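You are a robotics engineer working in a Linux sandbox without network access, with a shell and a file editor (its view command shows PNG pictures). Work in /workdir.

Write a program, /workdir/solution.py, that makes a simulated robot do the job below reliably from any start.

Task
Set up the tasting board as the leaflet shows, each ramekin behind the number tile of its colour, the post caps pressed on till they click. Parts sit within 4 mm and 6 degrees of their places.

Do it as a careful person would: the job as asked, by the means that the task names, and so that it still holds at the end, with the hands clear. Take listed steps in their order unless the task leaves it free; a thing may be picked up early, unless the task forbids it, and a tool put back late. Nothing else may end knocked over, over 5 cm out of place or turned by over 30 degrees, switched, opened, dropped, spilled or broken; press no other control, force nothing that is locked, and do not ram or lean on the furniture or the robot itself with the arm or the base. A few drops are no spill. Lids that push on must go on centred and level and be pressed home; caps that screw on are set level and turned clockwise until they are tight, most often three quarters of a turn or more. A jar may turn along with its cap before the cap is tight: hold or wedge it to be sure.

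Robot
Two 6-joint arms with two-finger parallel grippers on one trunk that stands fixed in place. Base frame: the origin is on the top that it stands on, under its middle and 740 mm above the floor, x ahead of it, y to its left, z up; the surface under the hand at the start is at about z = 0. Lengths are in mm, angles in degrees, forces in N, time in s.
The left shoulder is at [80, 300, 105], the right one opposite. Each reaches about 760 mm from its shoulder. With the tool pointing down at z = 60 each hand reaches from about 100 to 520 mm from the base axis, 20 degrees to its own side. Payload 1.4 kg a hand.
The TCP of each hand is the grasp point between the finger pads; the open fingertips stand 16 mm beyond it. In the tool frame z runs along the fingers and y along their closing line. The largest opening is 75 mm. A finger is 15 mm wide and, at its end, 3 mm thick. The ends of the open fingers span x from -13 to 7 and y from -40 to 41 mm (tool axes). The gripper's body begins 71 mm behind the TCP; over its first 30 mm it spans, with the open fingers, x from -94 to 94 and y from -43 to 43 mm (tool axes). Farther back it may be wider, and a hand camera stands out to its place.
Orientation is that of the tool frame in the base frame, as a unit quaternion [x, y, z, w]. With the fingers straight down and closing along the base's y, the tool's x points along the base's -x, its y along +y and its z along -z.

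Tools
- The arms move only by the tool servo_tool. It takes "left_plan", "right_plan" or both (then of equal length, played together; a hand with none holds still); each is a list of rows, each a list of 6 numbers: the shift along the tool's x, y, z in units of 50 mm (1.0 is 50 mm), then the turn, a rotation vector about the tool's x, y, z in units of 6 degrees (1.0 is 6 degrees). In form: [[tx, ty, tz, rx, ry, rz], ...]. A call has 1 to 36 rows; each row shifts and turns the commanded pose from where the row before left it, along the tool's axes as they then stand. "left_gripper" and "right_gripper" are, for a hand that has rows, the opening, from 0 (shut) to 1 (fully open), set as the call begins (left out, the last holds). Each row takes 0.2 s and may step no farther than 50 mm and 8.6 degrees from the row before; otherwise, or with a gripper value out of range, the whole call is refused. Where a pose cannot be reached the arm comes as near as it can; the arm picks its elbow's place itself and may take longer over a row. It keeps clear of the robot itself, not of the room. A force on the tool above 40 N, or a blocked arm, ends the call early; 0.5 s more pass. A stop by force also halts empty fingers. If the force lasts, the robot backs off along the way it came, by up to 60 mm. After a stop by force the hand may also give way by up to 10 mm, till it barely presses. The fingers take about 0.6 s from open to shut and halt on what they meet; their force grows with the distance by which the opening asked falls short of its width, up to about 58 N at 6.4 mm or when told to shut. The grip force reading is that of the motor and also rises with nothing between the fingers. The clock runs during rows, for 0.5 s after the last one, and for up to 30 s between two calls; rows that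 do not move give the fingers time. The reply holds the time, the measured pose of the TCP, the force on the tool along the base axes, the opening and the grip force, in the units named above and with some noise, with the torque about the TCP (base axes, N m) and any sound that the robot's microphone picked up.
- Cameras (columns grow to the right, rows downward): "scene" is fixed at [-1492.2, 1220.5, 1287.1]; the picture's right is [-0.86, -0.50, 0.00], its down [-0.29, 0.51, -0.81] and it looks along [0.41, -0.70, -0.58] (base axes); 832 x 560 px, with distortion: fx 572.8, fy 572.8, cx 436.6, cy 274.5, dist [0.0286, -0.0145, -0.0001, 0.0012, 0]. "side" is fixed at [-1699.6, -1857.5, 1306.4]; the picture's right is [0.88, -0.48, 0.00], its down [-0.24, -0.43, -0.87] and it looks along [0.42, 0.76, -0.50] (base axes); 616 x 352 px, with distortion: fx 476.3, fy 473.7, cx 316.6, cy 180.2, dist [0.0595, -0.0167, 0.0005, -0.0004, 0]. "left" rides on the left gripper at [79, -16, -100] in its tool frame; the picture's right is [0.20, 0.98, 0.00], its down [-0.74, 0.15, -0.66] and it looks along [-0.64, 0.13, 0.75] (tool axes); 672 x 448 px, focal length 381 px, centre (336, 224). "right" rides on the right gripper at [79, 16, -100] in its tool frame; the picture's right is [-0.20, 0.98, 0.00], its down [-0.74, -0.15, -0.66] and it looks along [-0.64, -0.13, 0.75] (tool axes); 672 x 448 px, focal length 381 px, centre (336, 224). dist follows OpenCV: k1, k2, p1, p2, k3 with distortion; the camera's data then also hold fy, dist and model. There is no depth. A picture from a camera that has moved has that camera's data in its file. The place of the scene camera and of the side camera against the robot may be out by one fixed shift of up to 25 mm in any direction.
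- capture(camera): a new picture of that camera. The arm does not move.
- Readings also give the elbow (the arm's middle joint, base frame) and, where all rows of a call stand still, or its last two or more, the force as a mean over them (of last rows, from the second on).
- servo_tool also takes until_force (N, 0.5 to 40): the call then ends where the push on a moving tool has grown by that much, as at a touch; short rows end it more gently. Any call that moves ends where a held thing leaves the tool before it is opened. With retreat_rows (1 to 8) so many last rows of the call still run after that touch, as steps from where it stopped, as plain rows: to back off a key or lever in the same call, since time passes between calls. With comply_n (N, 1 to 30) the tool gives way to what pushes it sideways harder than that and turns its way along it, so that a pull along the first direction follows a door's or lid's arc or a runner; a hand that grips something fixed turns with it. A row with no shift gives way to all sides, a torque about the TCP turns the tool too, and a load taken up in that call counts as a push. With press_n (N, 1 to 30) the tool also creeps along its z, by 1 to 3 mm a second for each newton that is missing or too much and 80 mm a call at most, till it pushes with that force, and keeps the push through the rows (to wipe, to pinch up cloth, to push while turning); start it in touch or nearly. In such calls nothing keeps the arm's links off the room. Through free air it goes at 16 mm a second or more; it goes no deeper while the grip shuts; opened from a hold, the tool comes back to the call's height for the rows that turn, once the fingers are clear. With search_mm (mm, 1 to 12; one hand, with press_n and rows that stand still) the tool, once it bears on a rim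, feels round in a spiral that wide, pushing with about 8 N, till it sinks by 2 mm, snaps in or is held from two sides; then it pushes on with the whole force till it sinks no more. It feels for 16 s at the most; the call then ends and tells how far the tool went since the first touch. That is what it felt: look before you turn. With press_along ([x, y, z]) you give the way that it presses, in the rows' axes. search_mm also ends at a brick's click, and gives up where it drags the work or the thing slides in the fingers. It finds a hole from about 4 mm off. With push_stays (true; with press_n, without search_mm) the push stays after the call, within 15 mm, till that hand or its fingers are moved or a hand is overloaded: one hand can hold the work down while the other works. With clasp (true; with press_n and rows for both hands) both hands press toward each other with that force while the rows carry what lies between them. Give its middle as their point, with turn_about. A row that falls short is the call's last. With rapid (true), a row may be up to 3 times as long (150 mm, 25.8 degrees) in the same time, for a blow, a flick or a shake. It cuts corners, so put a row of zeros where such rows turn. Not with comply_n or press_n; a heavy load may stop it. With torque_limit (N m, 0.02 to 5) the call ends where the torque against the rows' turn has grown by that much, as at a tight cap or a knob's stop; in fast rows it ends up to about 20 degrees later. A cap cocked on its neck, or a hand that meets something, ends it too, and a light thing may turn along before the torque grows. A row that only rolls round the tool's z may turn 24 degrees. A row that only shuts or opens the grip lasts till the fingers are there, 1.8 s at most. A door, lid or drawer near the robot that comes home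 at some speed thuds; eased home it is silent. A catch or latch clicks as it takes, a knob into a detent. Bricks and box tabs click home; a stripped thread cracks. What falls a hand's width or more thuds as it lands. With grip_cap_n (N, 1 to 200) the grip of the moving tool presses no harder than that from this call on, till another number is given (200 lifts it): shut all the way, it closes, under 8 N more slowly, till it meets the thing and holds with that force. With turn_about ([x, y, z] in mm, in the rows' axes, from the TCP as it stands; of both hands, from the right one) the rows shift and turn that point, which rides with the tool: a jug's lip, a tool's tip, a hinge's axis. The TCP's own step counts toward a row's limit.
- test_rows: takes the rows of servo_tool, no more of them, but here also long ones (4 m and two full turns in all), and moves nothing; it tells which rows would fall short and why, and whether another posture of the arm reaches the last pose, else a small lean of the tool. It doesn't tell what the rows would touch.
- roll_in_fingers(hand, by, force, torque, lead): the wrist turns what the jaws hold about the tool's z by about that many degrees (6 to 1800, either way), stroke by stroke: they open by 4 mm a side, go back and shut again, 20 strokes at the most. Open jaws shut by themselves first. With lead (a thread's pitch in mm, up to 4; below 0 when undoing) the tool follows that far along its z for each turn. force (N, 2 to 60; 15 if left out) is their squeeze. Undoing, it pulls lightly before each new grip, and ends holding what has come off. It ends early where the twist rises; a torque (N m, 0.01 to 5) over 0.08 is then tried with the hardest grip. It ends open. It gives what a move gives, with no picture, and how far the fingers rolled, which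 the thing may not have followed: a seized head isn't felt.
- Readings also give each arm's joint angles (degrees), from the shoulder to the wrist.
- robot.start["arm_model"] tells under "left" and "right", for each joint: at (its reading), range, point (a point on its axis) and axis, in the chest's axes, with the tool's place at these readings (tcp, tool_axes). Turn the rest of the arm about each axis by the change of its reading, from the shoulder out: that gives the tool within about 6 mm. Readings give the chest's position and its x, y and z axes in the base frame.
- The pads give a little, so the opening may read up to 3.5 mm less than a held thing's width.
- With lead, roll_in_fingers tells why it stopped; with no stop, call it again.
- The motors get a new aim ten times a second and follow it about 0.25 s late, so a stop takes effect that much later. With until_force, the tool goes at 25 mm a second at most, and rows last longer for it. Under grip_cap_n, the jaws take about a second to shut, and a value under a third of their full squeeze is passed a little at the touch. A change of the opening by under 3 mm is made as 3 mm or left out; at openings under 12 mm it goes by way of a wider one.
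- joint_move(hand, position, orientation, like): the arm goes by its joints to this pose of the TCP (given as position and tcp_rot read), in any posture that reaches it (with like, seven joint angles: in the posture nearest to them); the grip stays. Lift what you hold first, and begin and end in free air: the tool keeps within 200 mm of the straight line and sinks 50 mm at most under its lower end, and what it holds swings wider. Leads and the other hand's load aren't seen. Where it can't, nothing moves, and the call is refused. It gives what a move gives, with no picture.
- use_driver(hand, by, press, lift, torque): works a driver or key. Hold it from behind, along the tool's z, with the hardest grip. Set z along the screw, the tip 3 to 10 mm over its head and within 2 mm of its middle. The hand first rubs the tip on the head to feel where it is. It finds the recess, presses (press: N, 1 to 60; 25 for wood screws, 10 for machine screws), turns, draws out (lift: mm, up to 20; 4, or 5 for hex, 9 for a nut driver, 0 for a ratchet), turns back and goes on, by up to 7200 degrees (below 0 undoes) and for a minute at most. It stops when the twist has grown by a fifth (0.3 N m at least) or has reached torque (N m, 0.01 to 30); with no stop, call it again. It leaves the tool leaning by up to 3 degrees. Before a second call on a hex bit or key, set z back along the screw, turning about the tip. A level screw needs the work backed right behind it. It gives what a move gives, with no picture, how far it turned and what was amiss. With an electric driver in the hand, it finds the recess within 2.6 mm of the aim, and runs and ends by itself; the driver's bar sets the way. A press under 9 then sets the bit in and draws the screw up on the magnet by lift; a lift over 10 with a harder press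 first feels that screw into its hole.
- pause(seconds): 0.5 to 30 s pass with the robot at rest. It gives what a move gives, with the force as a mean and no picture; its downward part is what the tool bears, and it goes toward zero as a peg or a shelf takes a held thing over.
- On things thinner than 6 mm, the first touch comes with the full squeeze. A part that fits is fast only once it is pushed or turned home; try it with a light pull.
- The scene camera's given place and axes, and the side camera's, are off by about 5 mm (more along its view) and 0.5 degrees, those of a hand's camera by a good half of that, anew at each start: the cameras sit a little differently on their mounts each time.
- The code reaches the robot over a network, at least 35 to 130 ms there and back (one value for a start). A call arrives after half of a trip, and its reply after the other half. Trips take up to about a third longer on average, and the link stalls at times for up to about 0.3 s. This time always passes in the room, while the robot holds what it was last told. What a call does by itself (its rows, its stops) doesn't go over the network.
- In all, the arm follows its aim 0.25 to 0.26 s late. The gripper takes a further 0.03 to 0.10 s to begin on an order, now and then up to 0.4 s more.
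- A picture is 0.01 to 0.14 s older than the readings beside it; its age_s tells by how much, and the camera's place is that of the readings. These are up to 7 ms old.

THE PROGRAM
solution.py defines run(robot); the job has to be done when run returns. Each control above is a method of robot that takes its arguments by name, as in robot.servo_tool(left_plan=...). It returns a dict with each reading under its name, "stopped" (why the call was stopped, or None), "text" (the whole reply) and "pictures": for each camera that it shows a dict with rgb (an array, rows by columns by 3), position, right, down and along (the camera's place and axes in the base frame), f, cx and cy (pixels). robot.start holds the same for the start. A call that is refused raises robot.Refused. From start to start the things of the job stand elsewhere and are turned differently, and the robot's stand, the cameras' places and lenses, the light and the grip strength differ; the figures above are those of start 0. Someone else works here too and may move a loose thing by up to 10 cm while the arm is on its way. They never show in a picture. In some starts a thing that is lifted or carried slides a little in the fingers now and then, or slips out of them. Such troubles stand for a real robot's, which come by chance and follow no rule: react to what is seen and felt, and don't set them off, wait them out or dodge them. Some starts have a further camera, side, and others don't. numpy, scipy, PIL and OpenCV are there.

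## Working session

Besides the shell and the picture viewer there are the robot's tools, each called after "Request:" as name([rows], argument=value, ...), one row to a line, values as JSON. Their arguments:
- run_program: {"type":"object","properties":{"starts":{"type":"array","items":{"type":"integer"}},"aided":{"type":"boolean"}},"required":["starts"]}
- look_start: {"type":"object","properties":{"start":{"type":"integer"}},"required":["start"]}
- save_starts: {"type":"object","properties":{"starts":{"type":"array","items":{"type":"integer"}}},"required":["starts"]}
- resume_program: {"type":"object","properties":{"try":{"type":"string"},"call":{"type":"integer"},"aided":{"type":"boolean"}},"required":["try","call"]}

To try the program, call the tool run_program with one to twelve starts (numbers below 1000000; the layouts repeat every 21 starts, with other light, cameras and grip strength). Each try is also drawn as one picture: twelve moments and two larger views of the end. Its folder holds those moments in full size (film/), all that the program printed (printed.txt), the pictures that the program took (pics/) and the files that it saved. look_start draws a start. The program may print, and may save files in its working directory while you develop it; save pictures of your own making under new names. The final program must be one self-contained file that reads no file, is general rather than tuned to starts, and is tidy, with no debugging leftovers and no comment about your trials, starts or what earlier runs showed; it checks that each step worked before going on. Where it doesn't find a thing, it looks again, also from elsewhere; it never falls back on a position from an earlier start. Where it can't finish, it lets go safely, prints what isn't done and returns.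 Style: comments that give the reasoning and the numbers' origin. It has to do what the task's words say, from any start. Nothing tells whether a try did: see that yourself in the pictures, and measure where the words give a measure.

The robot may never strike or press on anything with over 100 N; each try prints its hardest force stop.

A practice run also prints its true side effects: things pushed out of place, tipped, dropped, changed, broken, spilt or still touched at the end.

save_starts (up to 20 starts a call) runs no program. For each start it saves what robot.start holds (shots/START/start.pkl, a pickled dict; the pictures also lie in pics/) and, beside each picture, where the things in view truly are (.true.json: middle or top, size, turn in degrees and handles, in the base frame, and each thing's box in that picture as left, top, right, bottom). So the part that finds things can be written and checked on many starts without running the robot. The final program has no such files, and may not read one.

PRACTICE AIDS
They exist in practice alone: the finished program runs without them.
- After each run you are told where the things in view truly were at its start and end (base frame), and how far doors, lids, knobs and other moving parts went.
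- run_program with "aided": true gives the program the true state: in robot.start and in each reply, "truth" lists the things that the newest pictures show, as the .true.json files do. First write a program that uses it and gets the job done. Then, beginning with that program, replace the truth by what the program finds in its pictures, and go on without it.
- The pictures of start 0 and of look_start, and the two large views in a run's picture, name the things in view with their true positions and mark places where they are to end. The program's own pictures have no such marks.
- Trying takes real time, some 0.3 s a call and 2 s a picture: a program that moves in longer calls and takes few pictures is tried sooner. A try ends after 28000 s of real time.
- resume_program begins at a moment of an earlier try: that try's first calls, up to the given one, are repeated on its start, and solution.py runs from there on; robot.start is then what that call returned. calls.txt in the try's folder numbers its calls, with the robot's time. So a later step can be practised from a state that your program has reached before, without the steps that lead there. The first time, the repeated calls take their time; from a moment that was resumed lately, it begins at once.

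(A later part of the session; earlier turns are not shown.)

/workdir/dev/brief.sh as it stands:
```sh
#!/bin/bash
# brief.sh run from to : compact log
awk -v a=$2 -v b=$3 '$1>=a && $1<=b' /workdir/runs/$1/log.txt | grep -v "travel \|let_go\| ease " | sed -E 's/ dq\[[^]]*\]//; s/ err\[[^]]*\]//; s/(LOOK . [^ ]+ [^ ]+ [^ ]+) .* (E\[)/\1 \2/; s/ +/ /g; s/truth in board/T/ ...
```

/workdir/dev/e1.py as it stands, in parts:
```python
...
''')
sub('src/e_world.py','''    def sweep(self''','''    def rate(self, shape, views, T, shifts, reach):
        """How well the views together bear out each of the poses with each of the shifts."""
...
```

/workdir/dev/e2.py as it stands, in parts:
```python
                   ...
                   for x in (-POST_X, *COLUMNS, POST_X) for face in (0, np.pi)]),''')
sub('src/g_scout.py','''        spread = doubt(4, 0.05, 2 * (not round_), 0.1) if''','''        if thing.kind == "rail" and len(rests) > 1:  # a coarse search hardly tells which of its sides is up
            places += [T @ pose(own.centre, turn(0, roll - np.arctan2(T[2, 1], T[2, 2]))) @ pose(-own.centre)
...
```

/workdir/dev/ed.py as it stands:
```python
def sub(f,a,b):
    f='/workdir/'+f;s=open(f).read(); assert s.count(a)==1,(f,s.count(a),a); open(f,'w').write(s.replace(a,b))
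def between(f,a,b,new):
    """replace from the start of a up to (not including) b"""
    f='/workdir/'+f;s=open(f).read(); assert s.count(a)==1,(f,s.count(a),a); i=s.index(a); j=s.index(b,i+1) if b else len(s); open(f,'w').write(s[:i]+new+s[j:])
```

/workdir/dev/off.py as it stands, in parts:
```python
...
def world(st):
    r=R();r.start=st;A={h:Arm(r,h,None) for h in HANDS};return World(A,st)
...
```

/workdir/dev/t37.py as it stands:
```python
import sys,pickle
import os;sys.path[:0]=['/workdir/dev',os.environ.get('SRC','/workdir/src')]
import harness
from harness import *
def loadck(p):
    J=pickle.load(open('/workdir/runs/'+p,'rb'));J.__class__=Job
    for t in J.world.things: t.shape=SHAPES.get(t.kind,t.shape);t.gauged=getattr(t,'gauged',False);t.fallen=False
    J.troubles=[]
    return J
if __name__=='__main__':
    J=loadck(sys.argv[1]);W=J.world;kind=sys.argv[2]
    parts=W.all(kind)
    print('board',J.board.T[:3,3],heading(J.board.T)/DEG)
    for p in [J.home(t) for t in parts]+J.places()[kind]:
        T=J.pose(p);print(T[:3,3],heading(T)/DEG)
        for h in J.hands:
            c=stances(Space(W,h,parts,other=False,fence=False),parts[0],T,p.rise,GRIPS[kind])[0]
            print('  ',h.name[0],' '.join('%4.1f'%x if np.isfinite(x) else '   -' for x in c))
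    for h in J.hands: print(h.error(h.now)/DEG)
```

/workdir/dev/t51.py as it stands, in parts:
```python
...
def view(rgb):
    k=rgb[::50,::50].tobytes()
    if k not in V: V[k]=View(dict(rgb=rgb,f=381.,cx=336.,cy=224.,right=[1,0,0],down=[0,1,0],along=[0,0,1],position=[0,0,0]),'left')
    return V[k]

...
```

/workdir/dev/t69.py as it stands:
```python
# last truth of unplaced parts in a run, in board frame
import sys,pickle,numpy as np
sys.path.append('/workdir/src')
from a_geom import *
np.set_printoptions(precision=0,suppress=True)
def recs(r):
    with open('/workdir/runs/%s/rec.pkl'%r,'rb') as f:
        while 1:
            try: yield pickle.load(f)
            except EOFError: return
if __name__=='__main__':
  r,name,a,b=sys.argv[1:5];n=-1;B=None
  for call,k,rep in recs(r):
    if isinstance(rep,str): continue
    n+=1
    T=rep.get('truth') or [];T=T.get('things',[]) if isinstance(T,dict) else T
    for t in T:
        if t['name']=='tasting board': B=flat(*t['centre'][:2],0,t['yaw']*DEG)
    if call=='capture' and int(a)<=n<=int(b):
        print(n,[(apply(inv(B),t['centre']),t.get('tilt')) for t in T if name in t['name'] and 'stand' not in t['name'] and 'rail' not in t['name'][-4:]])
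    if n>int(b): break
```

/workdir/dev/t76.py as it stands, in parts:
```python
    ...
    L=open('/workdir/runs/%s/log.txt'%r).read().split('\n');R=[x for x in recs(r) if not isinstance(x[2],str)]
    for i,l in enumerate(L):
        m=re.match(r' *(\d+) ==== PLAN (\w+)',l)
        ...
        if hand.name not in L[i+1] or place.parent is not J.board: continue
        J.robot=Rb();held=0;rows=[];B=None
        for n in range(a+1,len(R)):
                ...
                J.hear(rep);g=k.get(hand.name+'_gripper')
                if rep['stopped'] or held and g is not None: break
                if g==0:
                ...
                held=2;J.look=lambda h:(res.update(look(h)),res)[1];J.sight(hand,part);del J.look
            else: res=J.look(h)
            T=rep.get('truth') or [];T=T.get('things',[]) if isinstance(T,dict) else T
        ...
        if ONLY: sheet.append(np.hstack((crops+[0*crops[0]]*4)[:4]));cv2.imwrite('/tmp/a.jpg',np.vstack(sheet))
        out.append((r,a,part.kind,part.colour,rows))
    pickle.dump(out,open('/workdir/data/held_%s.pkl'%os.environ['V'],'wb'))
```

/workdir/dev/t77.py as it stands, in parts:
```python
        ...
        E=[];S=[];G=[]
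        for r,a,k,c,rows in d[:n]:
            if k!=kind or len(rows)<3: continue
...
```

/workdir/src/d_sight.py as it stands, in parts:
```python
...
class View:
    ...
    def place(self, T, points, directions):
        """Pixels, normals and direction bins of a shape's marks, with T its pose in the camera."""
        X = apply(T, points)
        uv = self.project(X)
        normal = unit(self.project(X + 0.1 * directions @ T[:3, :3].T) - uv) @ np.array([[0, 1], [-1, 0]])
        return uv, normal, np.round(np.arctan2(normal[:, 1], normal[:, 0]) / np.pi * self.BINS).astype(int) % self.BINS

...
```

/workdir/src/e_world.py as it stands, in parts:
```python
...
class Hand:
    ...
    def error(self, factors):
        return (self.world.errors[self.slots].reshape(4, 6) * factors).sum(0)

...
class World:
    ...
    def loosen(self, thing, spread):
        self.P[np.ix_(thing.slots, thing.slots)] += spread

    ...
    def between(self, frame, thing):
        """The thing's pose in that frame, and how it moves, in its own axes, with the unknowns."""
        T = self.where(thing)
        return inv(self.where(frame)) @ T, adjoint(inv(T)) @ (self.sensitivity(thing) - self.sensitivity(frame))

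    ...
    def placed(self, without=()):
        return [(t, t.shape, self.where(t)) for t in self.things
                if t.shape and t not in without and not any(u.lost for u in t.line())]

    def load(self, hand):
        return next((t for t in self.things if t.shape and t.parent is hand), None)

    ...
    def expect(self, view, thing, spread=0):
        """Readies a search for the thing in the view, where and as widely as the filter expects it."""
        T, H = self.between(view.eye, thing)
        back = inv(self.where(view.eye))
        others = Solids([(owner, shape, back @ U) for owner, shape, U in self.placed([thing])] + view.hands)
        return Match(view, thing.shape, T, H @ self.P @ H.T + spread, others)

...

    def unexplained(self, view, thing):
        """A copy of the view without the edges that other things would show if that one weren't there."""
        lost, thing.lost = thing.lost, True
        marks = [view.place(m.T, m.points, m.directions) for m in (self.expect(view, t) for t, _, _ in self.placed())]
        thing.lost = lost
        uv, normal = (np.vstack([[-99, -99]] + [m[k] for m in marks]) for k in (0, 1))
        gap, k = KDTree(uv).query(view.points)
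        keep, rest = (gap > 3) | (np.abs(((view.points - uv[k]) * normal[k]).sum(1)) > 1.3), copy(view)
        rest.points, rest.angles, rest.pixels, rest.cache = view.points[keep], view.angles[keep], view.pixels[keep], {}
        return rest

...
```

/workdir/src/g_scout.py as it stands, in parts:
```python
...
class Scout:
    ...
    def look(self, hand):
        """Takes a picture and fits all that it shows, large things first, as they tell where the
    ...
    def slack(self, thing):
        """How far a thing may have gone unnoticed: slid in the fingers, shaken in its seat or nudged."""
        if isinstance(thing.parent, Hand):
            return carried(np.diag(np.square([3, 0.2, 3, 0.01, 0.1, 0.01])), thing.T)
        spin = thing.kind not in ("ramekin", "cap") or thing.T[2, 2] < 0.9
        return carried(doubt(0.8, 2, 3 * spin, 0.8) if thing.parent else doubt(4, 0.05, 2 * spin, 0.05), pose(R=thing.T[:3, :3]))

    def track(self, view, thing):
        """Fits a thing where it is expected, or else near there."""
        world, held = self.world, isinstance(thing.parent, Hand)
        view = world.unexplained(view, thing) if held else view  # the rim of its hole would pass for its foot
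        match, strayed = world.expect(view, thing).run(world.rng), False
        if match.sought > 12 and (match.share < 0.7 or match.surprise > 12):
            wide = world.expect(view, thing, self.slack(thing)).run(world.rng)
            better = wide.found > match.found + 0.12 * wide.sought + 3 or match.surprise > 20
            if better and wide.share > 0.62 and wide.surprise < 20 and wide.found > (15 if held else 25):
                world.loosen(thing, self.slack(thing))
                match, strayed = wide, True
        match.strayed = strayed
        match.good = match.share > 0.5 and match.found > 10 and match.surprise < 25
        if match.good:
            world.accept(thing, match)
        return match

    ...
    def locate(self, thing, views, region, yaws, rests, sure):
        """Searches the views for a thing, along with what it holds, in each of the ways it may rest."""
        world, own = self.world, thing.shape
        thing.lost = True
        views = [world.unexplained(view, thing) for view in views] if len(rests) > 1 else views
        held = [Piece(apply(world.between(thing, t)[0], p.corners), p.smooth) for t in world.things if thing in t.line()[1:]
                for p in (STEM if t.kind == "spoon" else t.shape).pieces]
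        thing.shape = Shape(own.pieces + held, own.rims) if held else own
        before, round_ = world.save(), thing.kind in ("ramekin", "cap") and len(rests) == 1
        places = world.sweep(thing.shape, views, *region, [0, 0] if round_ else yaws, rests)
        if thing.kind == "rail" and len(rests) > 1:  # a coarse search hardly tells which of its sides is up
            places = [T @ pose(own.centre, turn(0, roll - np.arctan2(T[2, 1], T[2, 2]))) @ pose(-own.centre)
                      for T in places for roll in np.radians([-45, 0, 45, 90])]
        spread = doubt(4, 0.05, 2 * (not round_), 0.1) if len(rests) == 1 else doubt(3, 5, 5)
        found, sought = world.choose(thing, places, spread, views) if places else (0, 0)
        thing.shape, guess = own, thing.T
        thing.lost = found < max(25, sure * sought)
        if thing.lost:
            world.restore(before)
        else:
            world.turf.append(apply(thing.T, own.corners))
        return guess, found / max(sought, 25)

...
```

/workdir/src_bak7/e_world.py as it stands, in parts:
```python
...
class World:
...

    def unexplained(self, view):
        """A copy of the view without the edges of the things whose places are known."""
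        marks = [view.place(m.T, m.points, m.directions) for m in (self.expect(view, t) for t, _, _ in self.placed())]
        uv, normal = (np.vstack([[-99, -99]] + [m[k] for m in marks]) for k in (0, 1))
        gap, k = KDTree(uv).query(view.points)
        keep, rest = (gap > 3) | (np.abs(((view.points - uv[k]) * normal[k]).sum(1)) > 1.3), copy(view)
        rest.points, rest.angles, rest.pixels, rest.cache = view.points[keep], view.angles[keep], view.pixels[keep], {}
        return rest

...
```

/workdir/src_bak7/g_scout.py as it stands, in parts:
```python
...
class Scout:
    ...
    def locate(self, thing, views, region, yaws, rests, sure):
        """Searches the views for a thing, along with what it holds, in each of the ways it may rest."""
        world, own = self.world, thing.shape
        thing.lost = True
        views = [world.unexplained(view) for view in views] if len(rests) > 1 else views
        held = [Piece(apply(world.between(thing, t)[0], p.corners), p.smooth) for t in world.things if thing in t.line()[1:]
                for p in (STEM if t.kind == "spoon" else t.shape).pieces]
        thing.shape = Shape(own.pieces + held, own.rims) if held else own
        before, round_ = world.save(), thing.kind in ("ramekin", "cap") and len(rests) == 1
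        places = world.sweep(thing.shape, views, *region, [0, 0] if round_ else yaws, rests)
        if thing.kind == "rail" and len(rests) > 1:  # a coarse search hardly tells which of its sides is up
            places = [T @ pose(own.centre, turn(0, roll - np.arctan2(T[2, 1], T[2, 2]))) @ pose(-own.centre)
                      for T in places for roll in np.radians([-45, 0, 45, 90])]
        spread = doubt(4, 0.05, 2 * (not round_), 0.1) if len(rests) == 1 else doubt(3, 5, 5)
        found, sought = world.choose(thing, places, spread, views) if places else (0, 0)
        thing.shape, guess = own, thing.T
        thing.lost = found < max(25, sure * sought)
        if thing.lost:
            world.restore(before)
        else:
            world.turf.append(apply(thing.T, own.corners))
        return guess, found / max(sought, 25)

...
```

View /tmp/a.jpg

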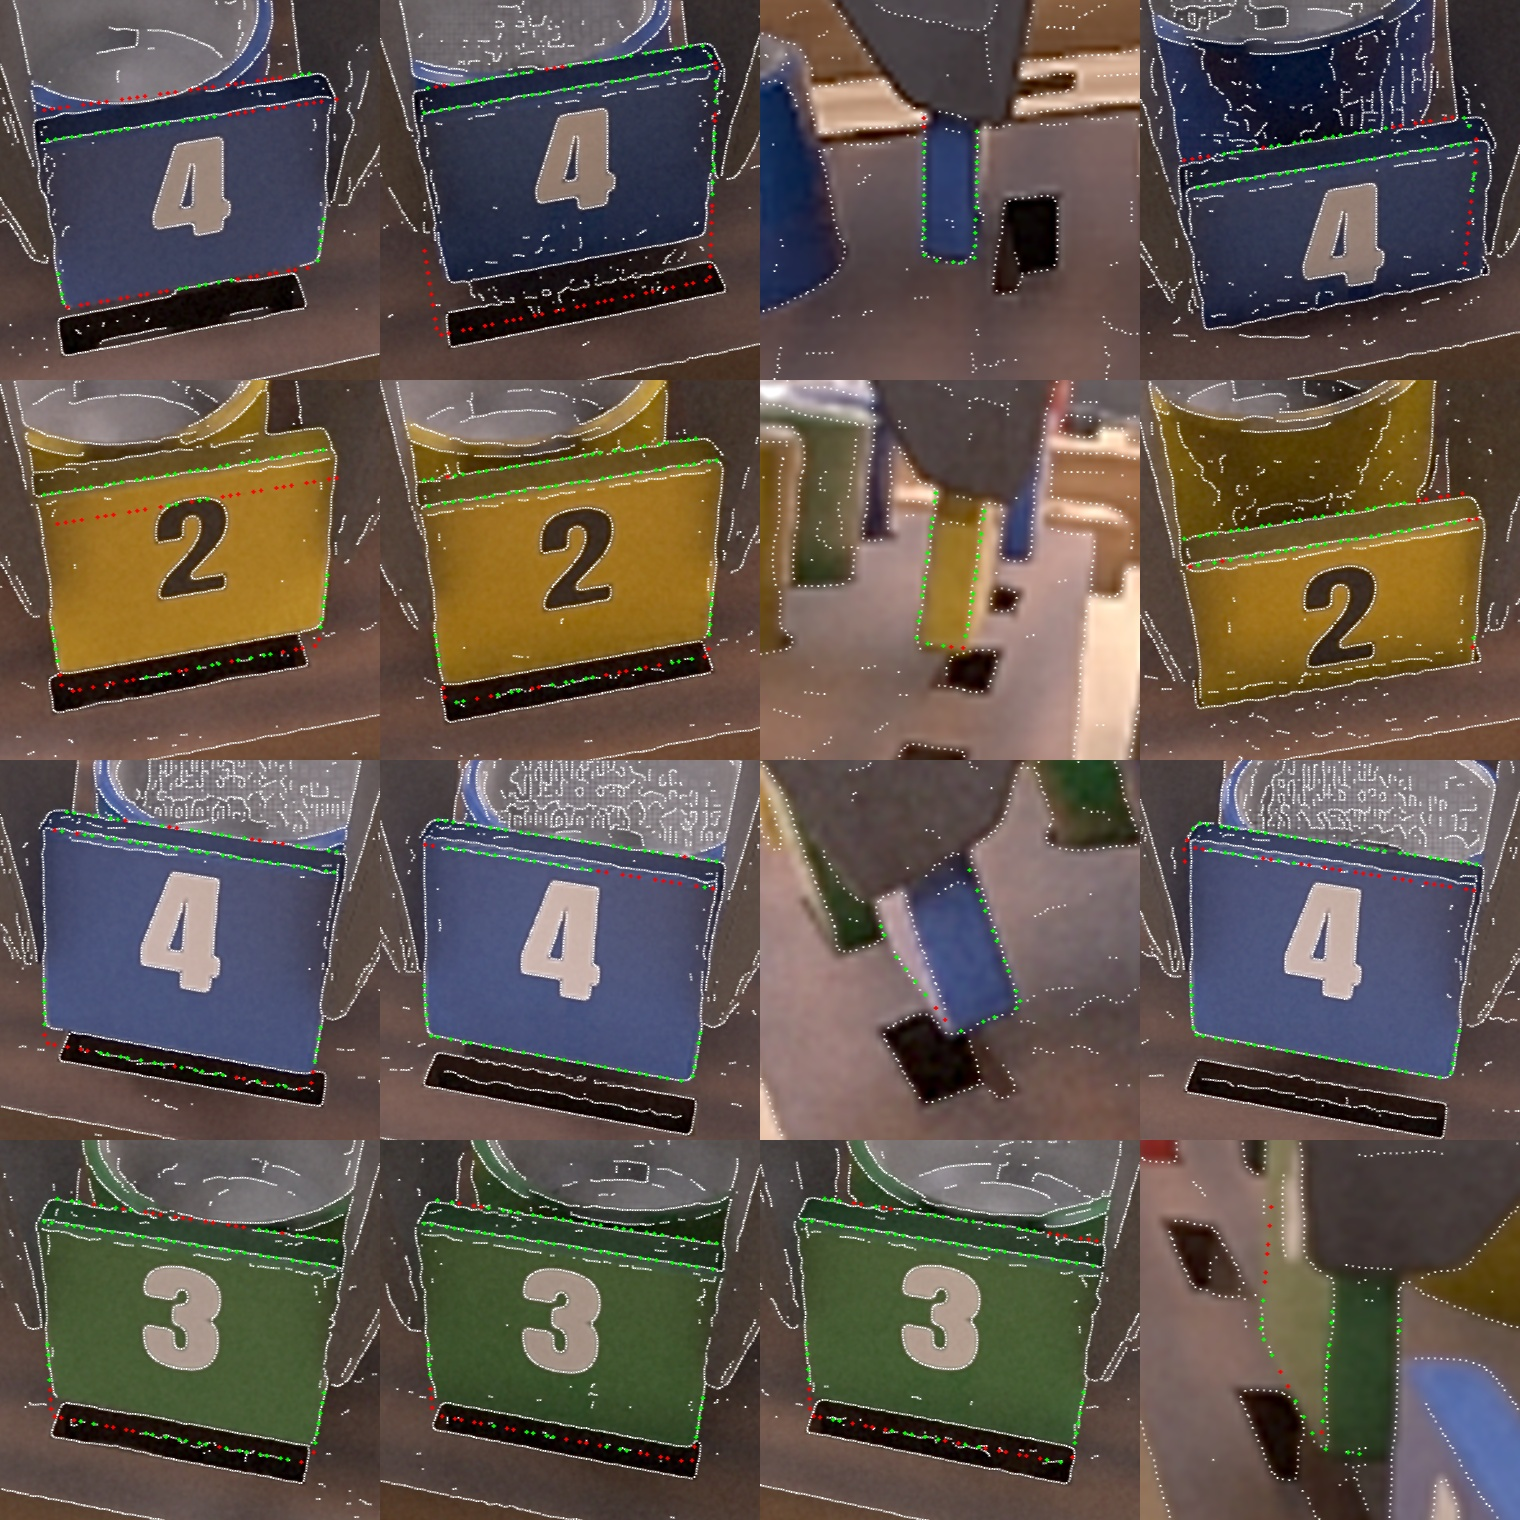

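```bash
cd /workdir/dev && python3 - <<'E'
from ed import *
sub('src/g_scout.py','''        view = world.unexplained(view, thing) if held else view  # the rim of its hole would pass for its foot
''','')
between('src/e_world.py','''    def unexplained(self, view, thing):''','''        uv, normal = (np.vstack''','''    def unexplained(self, view):
        """A copy of the view without the edges of the things whose places are known."""
        marks = [view.place(m.T, m.points, m.directions) for m in (self.expect(view, t) for t, _, _ in self.placed())]
''')
sub('src/g_scout.py','world.unexplained(view, thing) for','world.unexplained(view) for')
sub('dev/t76.py',"                if rep['stopped'] or held","                if n in PK and held: pk.append((n,PK[n],J.error(part,place)))\n                if rep['stopped'] or held")
sub('dev/t76.py',"held=0;rows=[]","held=0;pk=[];rows=[]")
sub('dev/t76.py',"part.colour,rows))","part.colour,rows,pk))")
sub('dev/t76.py',"    for i,l in enumerate(L):","    PK={int(l.split()[0]):'True' in l for l in L if 'peck ->' in l}\n    for i,l in enumerate(L):")
sub('dev/t76.py',"            else: res=J.look(h)","            else:\n                if held: W.loosen(part,float(os.environ.get('LO',0))*J.slack(part))\n                res=J.look(h)")
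sub('dev/t77.py',"for r,a,k,c,rows in d[:n]:","for r,a,k,c,rows,_ in d[:n]:")
E
cat > t79.py <<'E'
import pickle,sys,numpy as np
np.set_printoptions(precision=2,suppress=True,linewidth=200)
D={v:pickle.load(open('/workdir/data/held_%s.pkl'%v,'rb')) for v in sys.argv[1:]};n=min(map(len,D.values()))
for kind in 'ramekin post rail cap spoon tile'.split():
    for v,d in D.items():
        P=[p for c in d[:n] if c[2]==kind for p in c[5]];ok=np.array([p[2] for p in P if p[1]]);no=np.array([p[2] for p in P if not p[1]]).reshape(-1,6)
        if len(ok): print(kind,v,'in',len(ok),'mean',ok[:,:2].mean(0),'sd',ok[:,:2].std(0),'max',abs(ok[:,:2]).max(0),'tilt sd',ok[:,3:].std(0)*57.3,'| miss',len(no),'mean',no[:,:2].mean(0),'explained %.2f'%(abs(no[:,:2]).max(1)>.8).mean())
E
export OMP_NUM_THREADS=1 KINDS=tile; RS=$(cd ../runs; ls -d 029_* 028_start{54,55,57,70,73}); (V=old SRC=/workdir/src_bak7 python3 t76.py $RS & V=new python3 t76.py $RS; wait;  V=l03 LO=0.03 python3 t76.py $RS & V=l15 LO=0.15 python3 t76.py $RS; wait); python3 t79.py old new l03 l15;python3 t77.py x old new l03 l15
```

```text
tile old in 64 mean [ 0.02 -1.05] sd [0.61 2.06] max [ 1.33 14.69] tilt sd [3.03 0.89 0.39] | miss 112 mean [0.14 0.55] explained 0.71
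tile new in 64 mean [ 0.03 -0.77] sd [0.61 2.39] max [ 1.33 14.69] tilt sd [5.1  0.89 0.54] | miss 112 mean [0.19 1.01] explained 0.79
tile l03 in 64 mean [ 0.03 -0.81] sd [0.58 2.02] max [ 1.3  14.69] tilt sd [3.82 0.85 0.47] | miss 112 mean [0.17 0.44] explained 0.79
tile l15 in 64 mean [ 0.03 -0.6 ] sd [0.58 2.29] max [ 1.29 14.69] tilt sd [5.09 0.86 0.49] | miss 112 mean [0.2  0.81] explained 0.77
tile old n 94 >1.8: 8 >3: 3 mean 0.84 sig 0.30 own bad/strayed/found 0 5 58 watch 14 2 23 of 94
tile new n 94 >1.8: 3 >3: 1 mean 0.75 sig 0.31 own bad/strayed/found 0 10 58 watch 3 15 25 of 94
tile l03 n 94 >1.8: 3 >3: 2 mean 0.75 sig 0.35 own bad/strayed/found 0 7 58 watch 4 6 26 of 94
tile l15 n 94 >1.8: 2 >3: 0 mean 0.74 sig 0.38 own bad/strayed/found 0 3 58 watch 2 1 26 of 94
```

```bash
cd /workdir/dev && cat > t80.py <<'E'
import pickle,sys,numpy as np
np.set_printoptions(precision=1,suppress=True,linewidth=200)
D={v:pickle.load(open('/workdir/data/held_%s.pkl'%v,'rb')) for v in sys.argv[2:]};A=[]
for cs in zip(*D.values()):
    if cs[0][2]==sys.argv[1] and cs[0][5] and cs[0][5][-1][1]:
        e=np.array([c[5][-1][2] for c in cs]);A.append(e)
        if abs(e[:,:2]).max()>1.4: print(cs[0][0],cs[0][1],cs[0][3],'pecks',len(cs[0][5]),cs[0][5][-1][0],'x',e[:,0],'y',e[:,1],'tilt',e[:,3]*57.3,'final truth err',cs[-1][4][-1][2])
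A=np.array(A);np.set_printoptions(precision=2);print('median',np.median(A[...,1],0),'mad',np.median(abs(A[...,1]-np.median(A[...,1],0)),0),np.percentile(abs(A[...,1]),80,axis=0))
E
python3 t80.py tile old new l03 l15
```

```text
028_start54 786 3 pecks 13 887 x [0.6 0.8 0.3 0.9] y [-4.9  9.5 -3.1  8.2] tilt [ 1.1 31.9 16.6 30.8] final truth err [-0.8 -0.9  0.9]
028_start55 505 3 pecks 1 530 x [0.2 0.2 0.2 0.2] y [-1.4 -1.4 -1.3 -1.2] tilt [-1.1 -1.1 -0.5 -0.4] final truth err [ 0.7 -0.3  0.2]
028_start57 563 3 pecks 8 614 x [0.4 0.3 0.1 0.3] y [-1.6 -1.2 -1.6 -1.2] tilt [-1.8 -2.1 -3.8 -3. ] final truth err [-0.8 -0.5 -0.2]
029_start58 565 3 pecks 1 590 x [0. 0. 0. 0.] y [-14.7 -14.7 -14.7 -14.7] tilt [-14.8 -14.8 -14.8 -14.8] final truth err [ 0.8 -8.7  5.4]
029_start58 597 0 pecks 1 622 x [-0.2 -0.2 -0.2 -0.2] y [-1.4 -1.4 -1.3 -1.4] tilt [-0.6 -0.6 -0.6 -1.1] final truth err [ 1.1 -0.5  1.1]
029_start61 702 2 pecks 7 757 x [0.3 0.3 0.4 0.4] y [5.8 5.8 5.7 5.7] tilt [15.6 15.6 15.7 15.5] final truth err [-0.4 -0.5  0.2]
029_start63 641 3 pecks 1 659 x [-0.1 -0.1 -0.  -0.1] y [-2.1 -1.5 -1.3 -1.4] tilt [-1.5 -4.2 -2.1 -3.1] final truth err [ 0.7 -0.3 -0. ]
029_start65 749 1 pecks 1 774 x [0.6 0.6 0.6 0.6] y [-1.8 -1.8 -1.5 -1.5] tilt [-3.2 -3.2 -2.7 -2.8] final truth err [ 0.6 -1.1  0.6]
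029_start65 781 2 pecks 2 805 x [0.5 0.5 0.6 0.6] y [-1.8 -1.8 -1.1  0.2] tilt [-1.7 -1.7 -2.3 -0.5] final truth err [ 1.   0.4 -0.2]
029_start67 589 2 pecks 4 628 x [-0.9 -0.9 -1.  -1. ] y [-1.9 -1.9 -2.  -2. ] tilt [-0.2 -0.2 -0.6 -0.8] final truth err [ 0.2 -1.5  1. ]
029_start71 875 2 pecks 7 929 x [-0.3 -0.3 -0.2 -0.2] y [-1.4 -1.4 -1.2 -1.1] tilt [-1.3 -1.3 -0.8  0.2] final truth err [ 0.7 -0.1  0.1]
029_start71 936 1 pecks 1 957 x [0.7 0.7 0.7 0.7] y [-1.6 -1.6 -1.5 -1.6] tilt [-0.7 -0.7 -1.  -2.1] final truth err [ 0.4 -0.9  0.9]
029_start72 717 0 pecks 1 743 x [0.3 0.3 0.1 0.2] y [1.5 1.5 0.9 0.7] tilt [ 0.8  0.8 -1.3 -2.1] final truth err [ 0.3 -0.7 -0.7]
median [-0.99 -0.96 -0.76 -0.71] mad [0.24 0.26 0.35 0.39] [1.38 1.32 1.15 1.12]
```

```bash
cd /workdir/dev && export OMP_NUM_THREADS=1 KINDS="post spoon rail cap"; RS=$(cd ../runs; ls -d 029_*); (V=old SRC=/workdir/src_bak7 python3 t76.py $RS & V=new python3 t76.py $RS &  V=l15 LO=0.15 python3 t76.py $RS; wait); python3 t79.py old new l15;python3 t77.py x old new l15
```

```text
post old in 24 mean [ 0.02 -0.05] sd [0.65 0.69] max [1.13 1.25] tilt sd [0.67 0.8  0.26] | miss 6 mean [ 0.78 -0.02] explained 0.50
post new in 24 mean [ 0.02 -0.05] sd [0.65 0.69] max [1.13 1.25] tilt sd [0.67 0.8  0.26] | miss 6 mean [ 0.78 -0.02] explained 0.50
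post l15 in 24 mean [0.01 0.01] sd [0.62 0.63] max [1.1 1.2] tilt sd [0.72 0.89 0.34] | miss 6 mean [0.51 0.06] explained 0.33
cap old in 24 mean [-0.1   0.03] sd [0.62 0.6 ] max [1.33 1.49] tilt sd [0.65 0.59 0.  ] | miss 2 mean [-0.39  0.46] explained 0.50
cap new in 24 mean [-0.1   0.03] sd [0.62 0.6 ] max [1.33 1.49] tilt sd [0.65 0.59 0.  ] | miss 2 mean [-0.39  0.46] explained 0.50
cap l15 in 24 mean [-0.07 -0.05] sd [0.67 0.7 ] max [1.22 1.85] tilt sd [1.94 1.05 0.  ] | miss 2 mean [-0.19  0.35] explained 0.50
spoon old in 93 mean [ 0.38 -0.6 ] sd [1.29 0.79] max [9.84 2.55] tilt sd [0.41 0.63 0.46] | miss 36 mean [-0.56  0.83] explained 0.83
spoon new in 93 mean [ 0.36 -0.6 ] sd [1.29 0.79] max [9.84 2.55] tilt sd [0.4  0.63 0.46] | miss 36 mean [-0.56  0.83] explained 0.83
spoon l15 in 93 mean [ 0.54 -0.68] sd [0.84 0.77] max [3.44 2.93] tilt sd [0.45 0.52 0.56] | miss 36 mean [-0.23  1.07] explained 0.78
post old n 24 >1.8: 1 >3: 0 mean 0.72 sig 0.32 own bad/strayed/found 0 0 108 watch 0 4 45 of 23
post new n 24 >1.8: 1 >3: 0 mean 0.72 sig 0.32 own bad/strayed/found 0 0 108 watch 0 4 45 of 23
post l15 n 24 >1.8: 3 >3: 0 mean 1.06 sig 0.36 own bad/strayed/found 0 0 108 watch 0 0 47 of 23
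rail old n 24 >1.8: 0 >3: 0 mean 0.58 sig 0.51 own bad/strayed/found 0 0 83 watch 0 0 58 of 10
rail new n 24 >1.8: 0 >3: 0 mean 0.58 sig 0.51 own bad/strayed/found 0 0 83 watch 0 0 58 of 10
rail l15 n 24 >1.8: 0 >3: 0 mean 0.54 sig 0.68 own bad/strayed/found 0 0 83 watch 0 0 58 of 10
cap old n 5 >1.8: 0 >3: 0 mean 0.55 sig 0.33 own bad/strayed/found 0 0 50 watch 0 0 30 of 5
cap new n 5 >1.8: 0 >3: 0 mean 0.55 sig 0.33 own bad/strayed/found 0 0 50 watch 0 0 30 of 5
cap l15 n 5 >1.8: 0 >3: 0 mean 0.65 sig 0.44 own bad/strayed/found 0 0 50 watch 0 0 31 of 5
spoon old n 103 >1.8: 15 >3: 2 mean 0.99 sig 0.70 own bad/strayed/found 1 1 74 watch 0 0 37 of 103
spoon new n 103 >1.8: 15 >3: 2 mean 1.01 sig 0.69 own bad/strayed/found 1 1 73 watch 0 0 37 of 103
spoon l15 n 103 >1.8: 17 >3: 2 mean 1.02 sig 0.87 own bad/strayed/found 1 1 74 watch 0 0 37 of 103
```

```bash
cd /workdir && bash dev/brief.sh 029_start71 226 238 190 | tail -14;  echo; bash dev/brief.sh 029_start71 437 446 170 | tail -14; echo; bash dev/brief.sh 029_start72 52 135 150 | grep -v "LOOK\|find\|locate\|inspect"
```

```text
233 l follow n5 F [2 0 2] 
234 l grip (21.6,) -> 22.0 F [ 3 -1 3] 
235 LOOK l board:112/128~ tile2:86/92 tile3:80/89 tile0:72/73 tileS:64/68 tile1:20/44! rail:28/40 ramekin2:73/106 ramekin1:60/75 ramekin0:36/44 
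236 TEXT None ['the left forearm leant on something, up to 7 N']
236 l follow n2 F [ 5 -1 4] 
237 TEXT stopped in row 5 (left hand): the arm was blocked; the commanded pose is now the measured one ['the left forearm leant on something, up to 11 N', 'stopped in row 5 (left hand): the 
237 l follow n1 F [-1 1 0] 
237 TROUBLE the left arm stopped: stopped in row 5 (left hand): the arm was blocked; the commanded pose is now the measured one
237 MISHAP the left arm stopped: stopped in row 5 (left hand): the arm was blocked; the commanded pose is now the measured one
237 ==== PLAN rail t=548 real=1069 wait=873 pics=67
237 MISHAP no way is found to get every rail to its place
237 ==== PLAN rail t=548 real=1069 wait=873 pics=67
237 take left rail grip(w11 p90)
238 l follow n1 F [-2 0 0] 

439 l follow n5 F [-2 2 -2] 
440 l grip (21.6,) -> 22.0 F [-2 2 -2] 
441 LOOK l board:94/107 rail:52/61 tile2:53/55 spoonS:34/39 tileS:30/40 post:32/38 postS:21/35 tile0:29/31 ramekin2:52/63~ ramekin1:44/54 ramekin3:9/16! 
442 l follow n2 F [-1 1 6] 
443 LOOK l board:75/83 rail:71/80 tileS:55/73 tile2:51/63 postS:20/33 post:22/23 spoonS:14/14 ramekin2:43/49 ramekin1:33/49 
444 l follow n1 F [-2 5 14] 
445 TEXT stopped in row 6 (left hand): the force on the tool passed its limit at 43 N (the readings are from after the stop); the commanded pose is now the measured one [
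445 l follow n1 F [0 0 3] 
445 TROUBLE the left arm stopped: stopped in row 6 (left hand): the force on the tool passed its limit at 43 N (the readings are from after the stop); the commanded pose 
445 MISHAP the left arm stopped: stopped in row 6 (left hand): the force on the tool passed its limit at 43 N (the readings are from after the stop); the commanded pose i
445 ==== PLAN rail t=1181 real=2177 wait=1717 pics=134
445 take right rail grip(w11 p90)
445 make_room left
446 l follow n3 F [0 1 0] 

 52 topness None
 52 topness 0.9601688791732614
 52 TRUE ramekin [-165.41 79.24 39. ] yaw -14.0 tilt 30 est [-166.3 77.87 38.64] 174.0 axis [0.01 0.51 0.86]
 52 at [482.77 235.09 38.59] axis [0.5 0.1 0.86]
 52 ==== PLAN ramekin t=114 real=233 wait=137 pics=18
 52 take left ramekin0 grip(w52 p47)
 52 make_room right
 53 r follow n3 F [0 0 0] 
 54 l follow n3 F [-2 1 -2] 
 55 l grip (67.7,) -> 67.8 F [-2 1 -2] 
 57 l follow n1 F [-2 0 -2] 
 58 l follow n3 F [1 0 0] 
 60 l follow n1 F [ 0 0 -1] 
 61 l grip (0, 60) -> 52.7 F [1 0 0] 
 61 put left ramekin0 at[-114. -6. 16.]
 62 l follow n1 F [-1 0 -6] E[62.65 -63.76 17.17 | 31.89 3.20 -0.00]
 64 l follow n3 F [ 2 0 -1] E[-0.35 5.07 14.43 | 1.34 -0.15 -0.00]
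 65 T [-117.68 -11.83 47. ] yaw -39.0 est [-117.27 -11.96 47.07]
 66 l follow n1 F [ 1 -1 -2] E[0.31 -1.15 19.74 | -1.51 0.07 -0.00]
 67 T [-114.15 -5.46 52. ] yaw -38.0 est [-113.85 -5.37 52.57]
 68 l follow n1 F [-5 4 11] E[-4.71 -20.75 61.97 | -10.15 2.62 -0.00]
 69 l follow n4 F [-5 4 13] E[-4.98 -20.65 61.47 | -10.08 2.52 0.00]
 70 l follow n4 F [-5 3 13] E[-5.10 -21.00 61.58 | -10.02 2.52 0.00]
 71 l follow n4 F [-5 3 13] E[-4.98 -21.77 59.92 | -9.31 2.38 0.00]
 72 l follow n4 F [-4 3 16] E[-5.01 -22.43 58.81 | -8.81 2.31 0.00]
 73 l follow n4 F [-5 3 14] E[-5.04 -22.61 57.97 | -8.42 1.87 0.00]
 74 l follow n4 F [-7 4 18] E[-5.10 -22.76 57.78 | -8.38 1.88 0.00]
 75 l follow n4 F [-6 3 16] E[-5.04 -22.73 57.56 | -8.31 1.92 -0.00]
 76 l follow n4 F [-8 5 19] E[-5.06 -22.91 57.20 | -8.25 1.88 -0.00]
 76 peck left ramekin0 at[-114. -6. 16.] 8
 77 TEXT stopped in row 22 (left hand): the force on the tool passed its limit at 42 N (the readings are from after the stop); the commanded pose is n
 77 l follow n1 F [-3 2 7] E[-7.37 -32.41 60.72 | -9.38 2.52 0.00]
 77 TROUBLE the left arm stopped: stopped in row 22 (left hand): the force on the tool passed its limit at 42 N (the readings are from after the stop)
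 77 MISHAP the left arm stopped: stopped in row 22 (left hand): the force on the tool passed its limit at 42 N (the readings are from after the stop);
 78 l grip (0, 60) -> 52.7 F [-4 2 7] 
 78 unload left ramekin0
 79 l follow n1 F [ 1 0 -5] 
 82 r follow n5 F [-2 -1 -1] 
 84 r follow n5 F [-10 -4 -4] 
 85 put left ramekin0 at[474. 233. 24.]
 86 l follow n3 F [ 5 -2 1] E[-0.32 -1.28 4.34 | 1.15 -0.20 -0.00]
 87 T [-166.21 74.18 42. ] yaw -14.0 est [-166.45 79.05 39.84]
 89 l follow n1 F [-7 2 -1] E[1.44 -7.55 -0.58 | -1.29 0.36 0.00]
 90 l push 4 F [ 6 -1 14] E[1.54 -10.30 -1.84 | -1.99 0.48 0.00]
 92 T [-166.29 83.4 35. ] yaw -11.0 est [-166.4 86.31 34.39]
 93 l grip (67.7,) -> 67.5 F [2 0 2] E[0.76 -11.08 0.97 | -3.71 0.57 0.00]
 94 l follow n4 F [2 0 3] E[0.76 -11.08 0.97 | -3.71 0.57 0.00]
 95 T [-165.56 87.49 35. ] yaw -12.0 est [-166.39 86.33 34.39]
 95 seek ramekin0
 96 l follow n1 F [3 0 4] 
 98 r follow n3 F [-5 -4 -3] 
100 l follow n5 F [-2 0 -4] 
101 tell_ends ramekin0
102 l follow n5 F [ 6 -1 1] 
103 topness None
103 topness 0.9529228884889256
103 TRUE ramekin [-165.56 87.49 35. ] yaw -12.0 tilt 30 est [-165.83 85.23 34.54] 147.1 axis [-0.01 0.52 0.86]
103 at [490.62 236.29 34.45] axis [0.5 0.12 0.86]
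103 ==== PLAN ramekin t=245 real=560 wait=452 pics=32
103 take left ramekin0 grip(w52 p54)
104 l follow n3 F [-4 1 -4] 
106 l follow n1 F [ 0 -1 1] 
107 l follow n1 F [-3 -1 -1] 
108 l follow n1 F [1 0 0] 
109 l follow n3 F [-2 1 -2] 
111 l follow n1 F [ 3 -1 0] 
112 l grip (0, 60) -> 52.9 F [ 3 0 -1] 
112 put left ramekin0 at[-114. -6. 16.]
113 l follow n1 F [ 0 -1 -6] E[89.96 -28.18 15.25 | 25.71 19.42 -0.00]
114 make_room right
115 r follow n3 F [ 0 0 -2] E[90.08 -28.16 15.71 | 25.62 19.40 -0.00]
116 TEXT stopped in row 7 (left hand): the held thing left the tool; the commanded pose is now the measured one ['stopped in row 7 (left hand): the he
116 l follow n5 F [1 0 0] E[65.06 -20.28 50.74 | 14.48 14.10 0.00]
116 TROUBLE the left arm stopped: stopped in row 7 (left hand): the held thing left the tool; the commanded pose is now the measured one
116 MISHAP the left arm stopped: stopped in row 7 (left hand): the held thing left the tool; the commanded pose is now the measured one
117 l grip (0, 60) -> 0.0 F [0 0 1] 
118 l follow n2 F [2 0 4] 
118 regain rail
119 l follow n5 F [ 1 0 -3] 
120 seek rail
121 l follow n5 F [-1 2 -3] 
123 l follow n5 F [ 0 0 -3] 
124 TRUE rail [ 37.24 -127.65 6. ] yaw -6.0 tilt 0 est [ 37.83 -127.94 6.2 ] -5.3 axis [-0. 0. 1.]
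124 at [327.57 -9.51 6.09] axis [0. 0. 1.]
124 seek ramekin0
125 l follow n3 F [-1 1 -2] 
127 l follow n3 F [-4 3 -4] 
129 l follow n1 F [-4 -2 -2] 
130 tell_ends ramekin0
131 l follow n1 F [3 1 1] 
132 topness None
132 topness 1.0068035270189548
132 TRUE ramekin [-159.49 87.11 34. ] yaw -8.0 tilt 31 est [-160.12 86.47 32.84] -143.3 axis [0. 0.52 0.85]
132 at [492.91 231.01 32.77] axis [0.51 0.11 0.85]
132 ==== PLAN ramekin t=341 real=705 wait=573 pics=41
132 take left ramekin0 grip(w52 p54)
133 l follow n3 F [ 0 0 -2] 
134 l grip (67.7,) -> 68.0 F [ 2 -1 -2] 
```

```bash
cd /workdir && ls && wc -l src/*.py && cat solution.py && cat src/head.txt
```

```text
data
dev
pics
runs
shots
solution.py
src
src_bak1
src_bak2
src_bak3
src_bak4
src_bak5
src_bak6
src_bak7
start0
view
   186 src/a_geom.py
   120 src/b_arm.py
   261 src/c_shapes.py
   193 src/d_sight.py
   330 src/e_world.py
   187 src/f_plan.py
   417 src/g_scout.py
   718 src/h_job.py
  2412 total
import sys; sys.path[:0]=['/workdir/dev','/workdir/src']
import harness
def run(robot):
    harness.main(robot,tmax=3500,drops=dict(ramekin=1,rail=3))
"""Sets up the tasting board in the leaflet's order: ramekins, posts, rail, caps, spoons, tiles.

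The holes leave about half a millimetre of play, while the arms' readings are off by degrees. So
everything is measured with the two hand cameras, by fitting each thing's known edges to their
pictures, and one Kalman filter ties those fits to the arms' errors. While one hand puts a part in,
the other watches from the side.
"""
from collections import Counter
from contextlib import contextmanager
from copy import copy
from functools import cached_property
from heapq import heappop, heappush

import cv2
import numpy as np
from scipy.sparse.csgraph import shortest_path
from scipy.optimize import linear_sum_assignment
from scipy.spatial import ConvexHull, KDTree
from scipy.spatial.transform import Rotation
```

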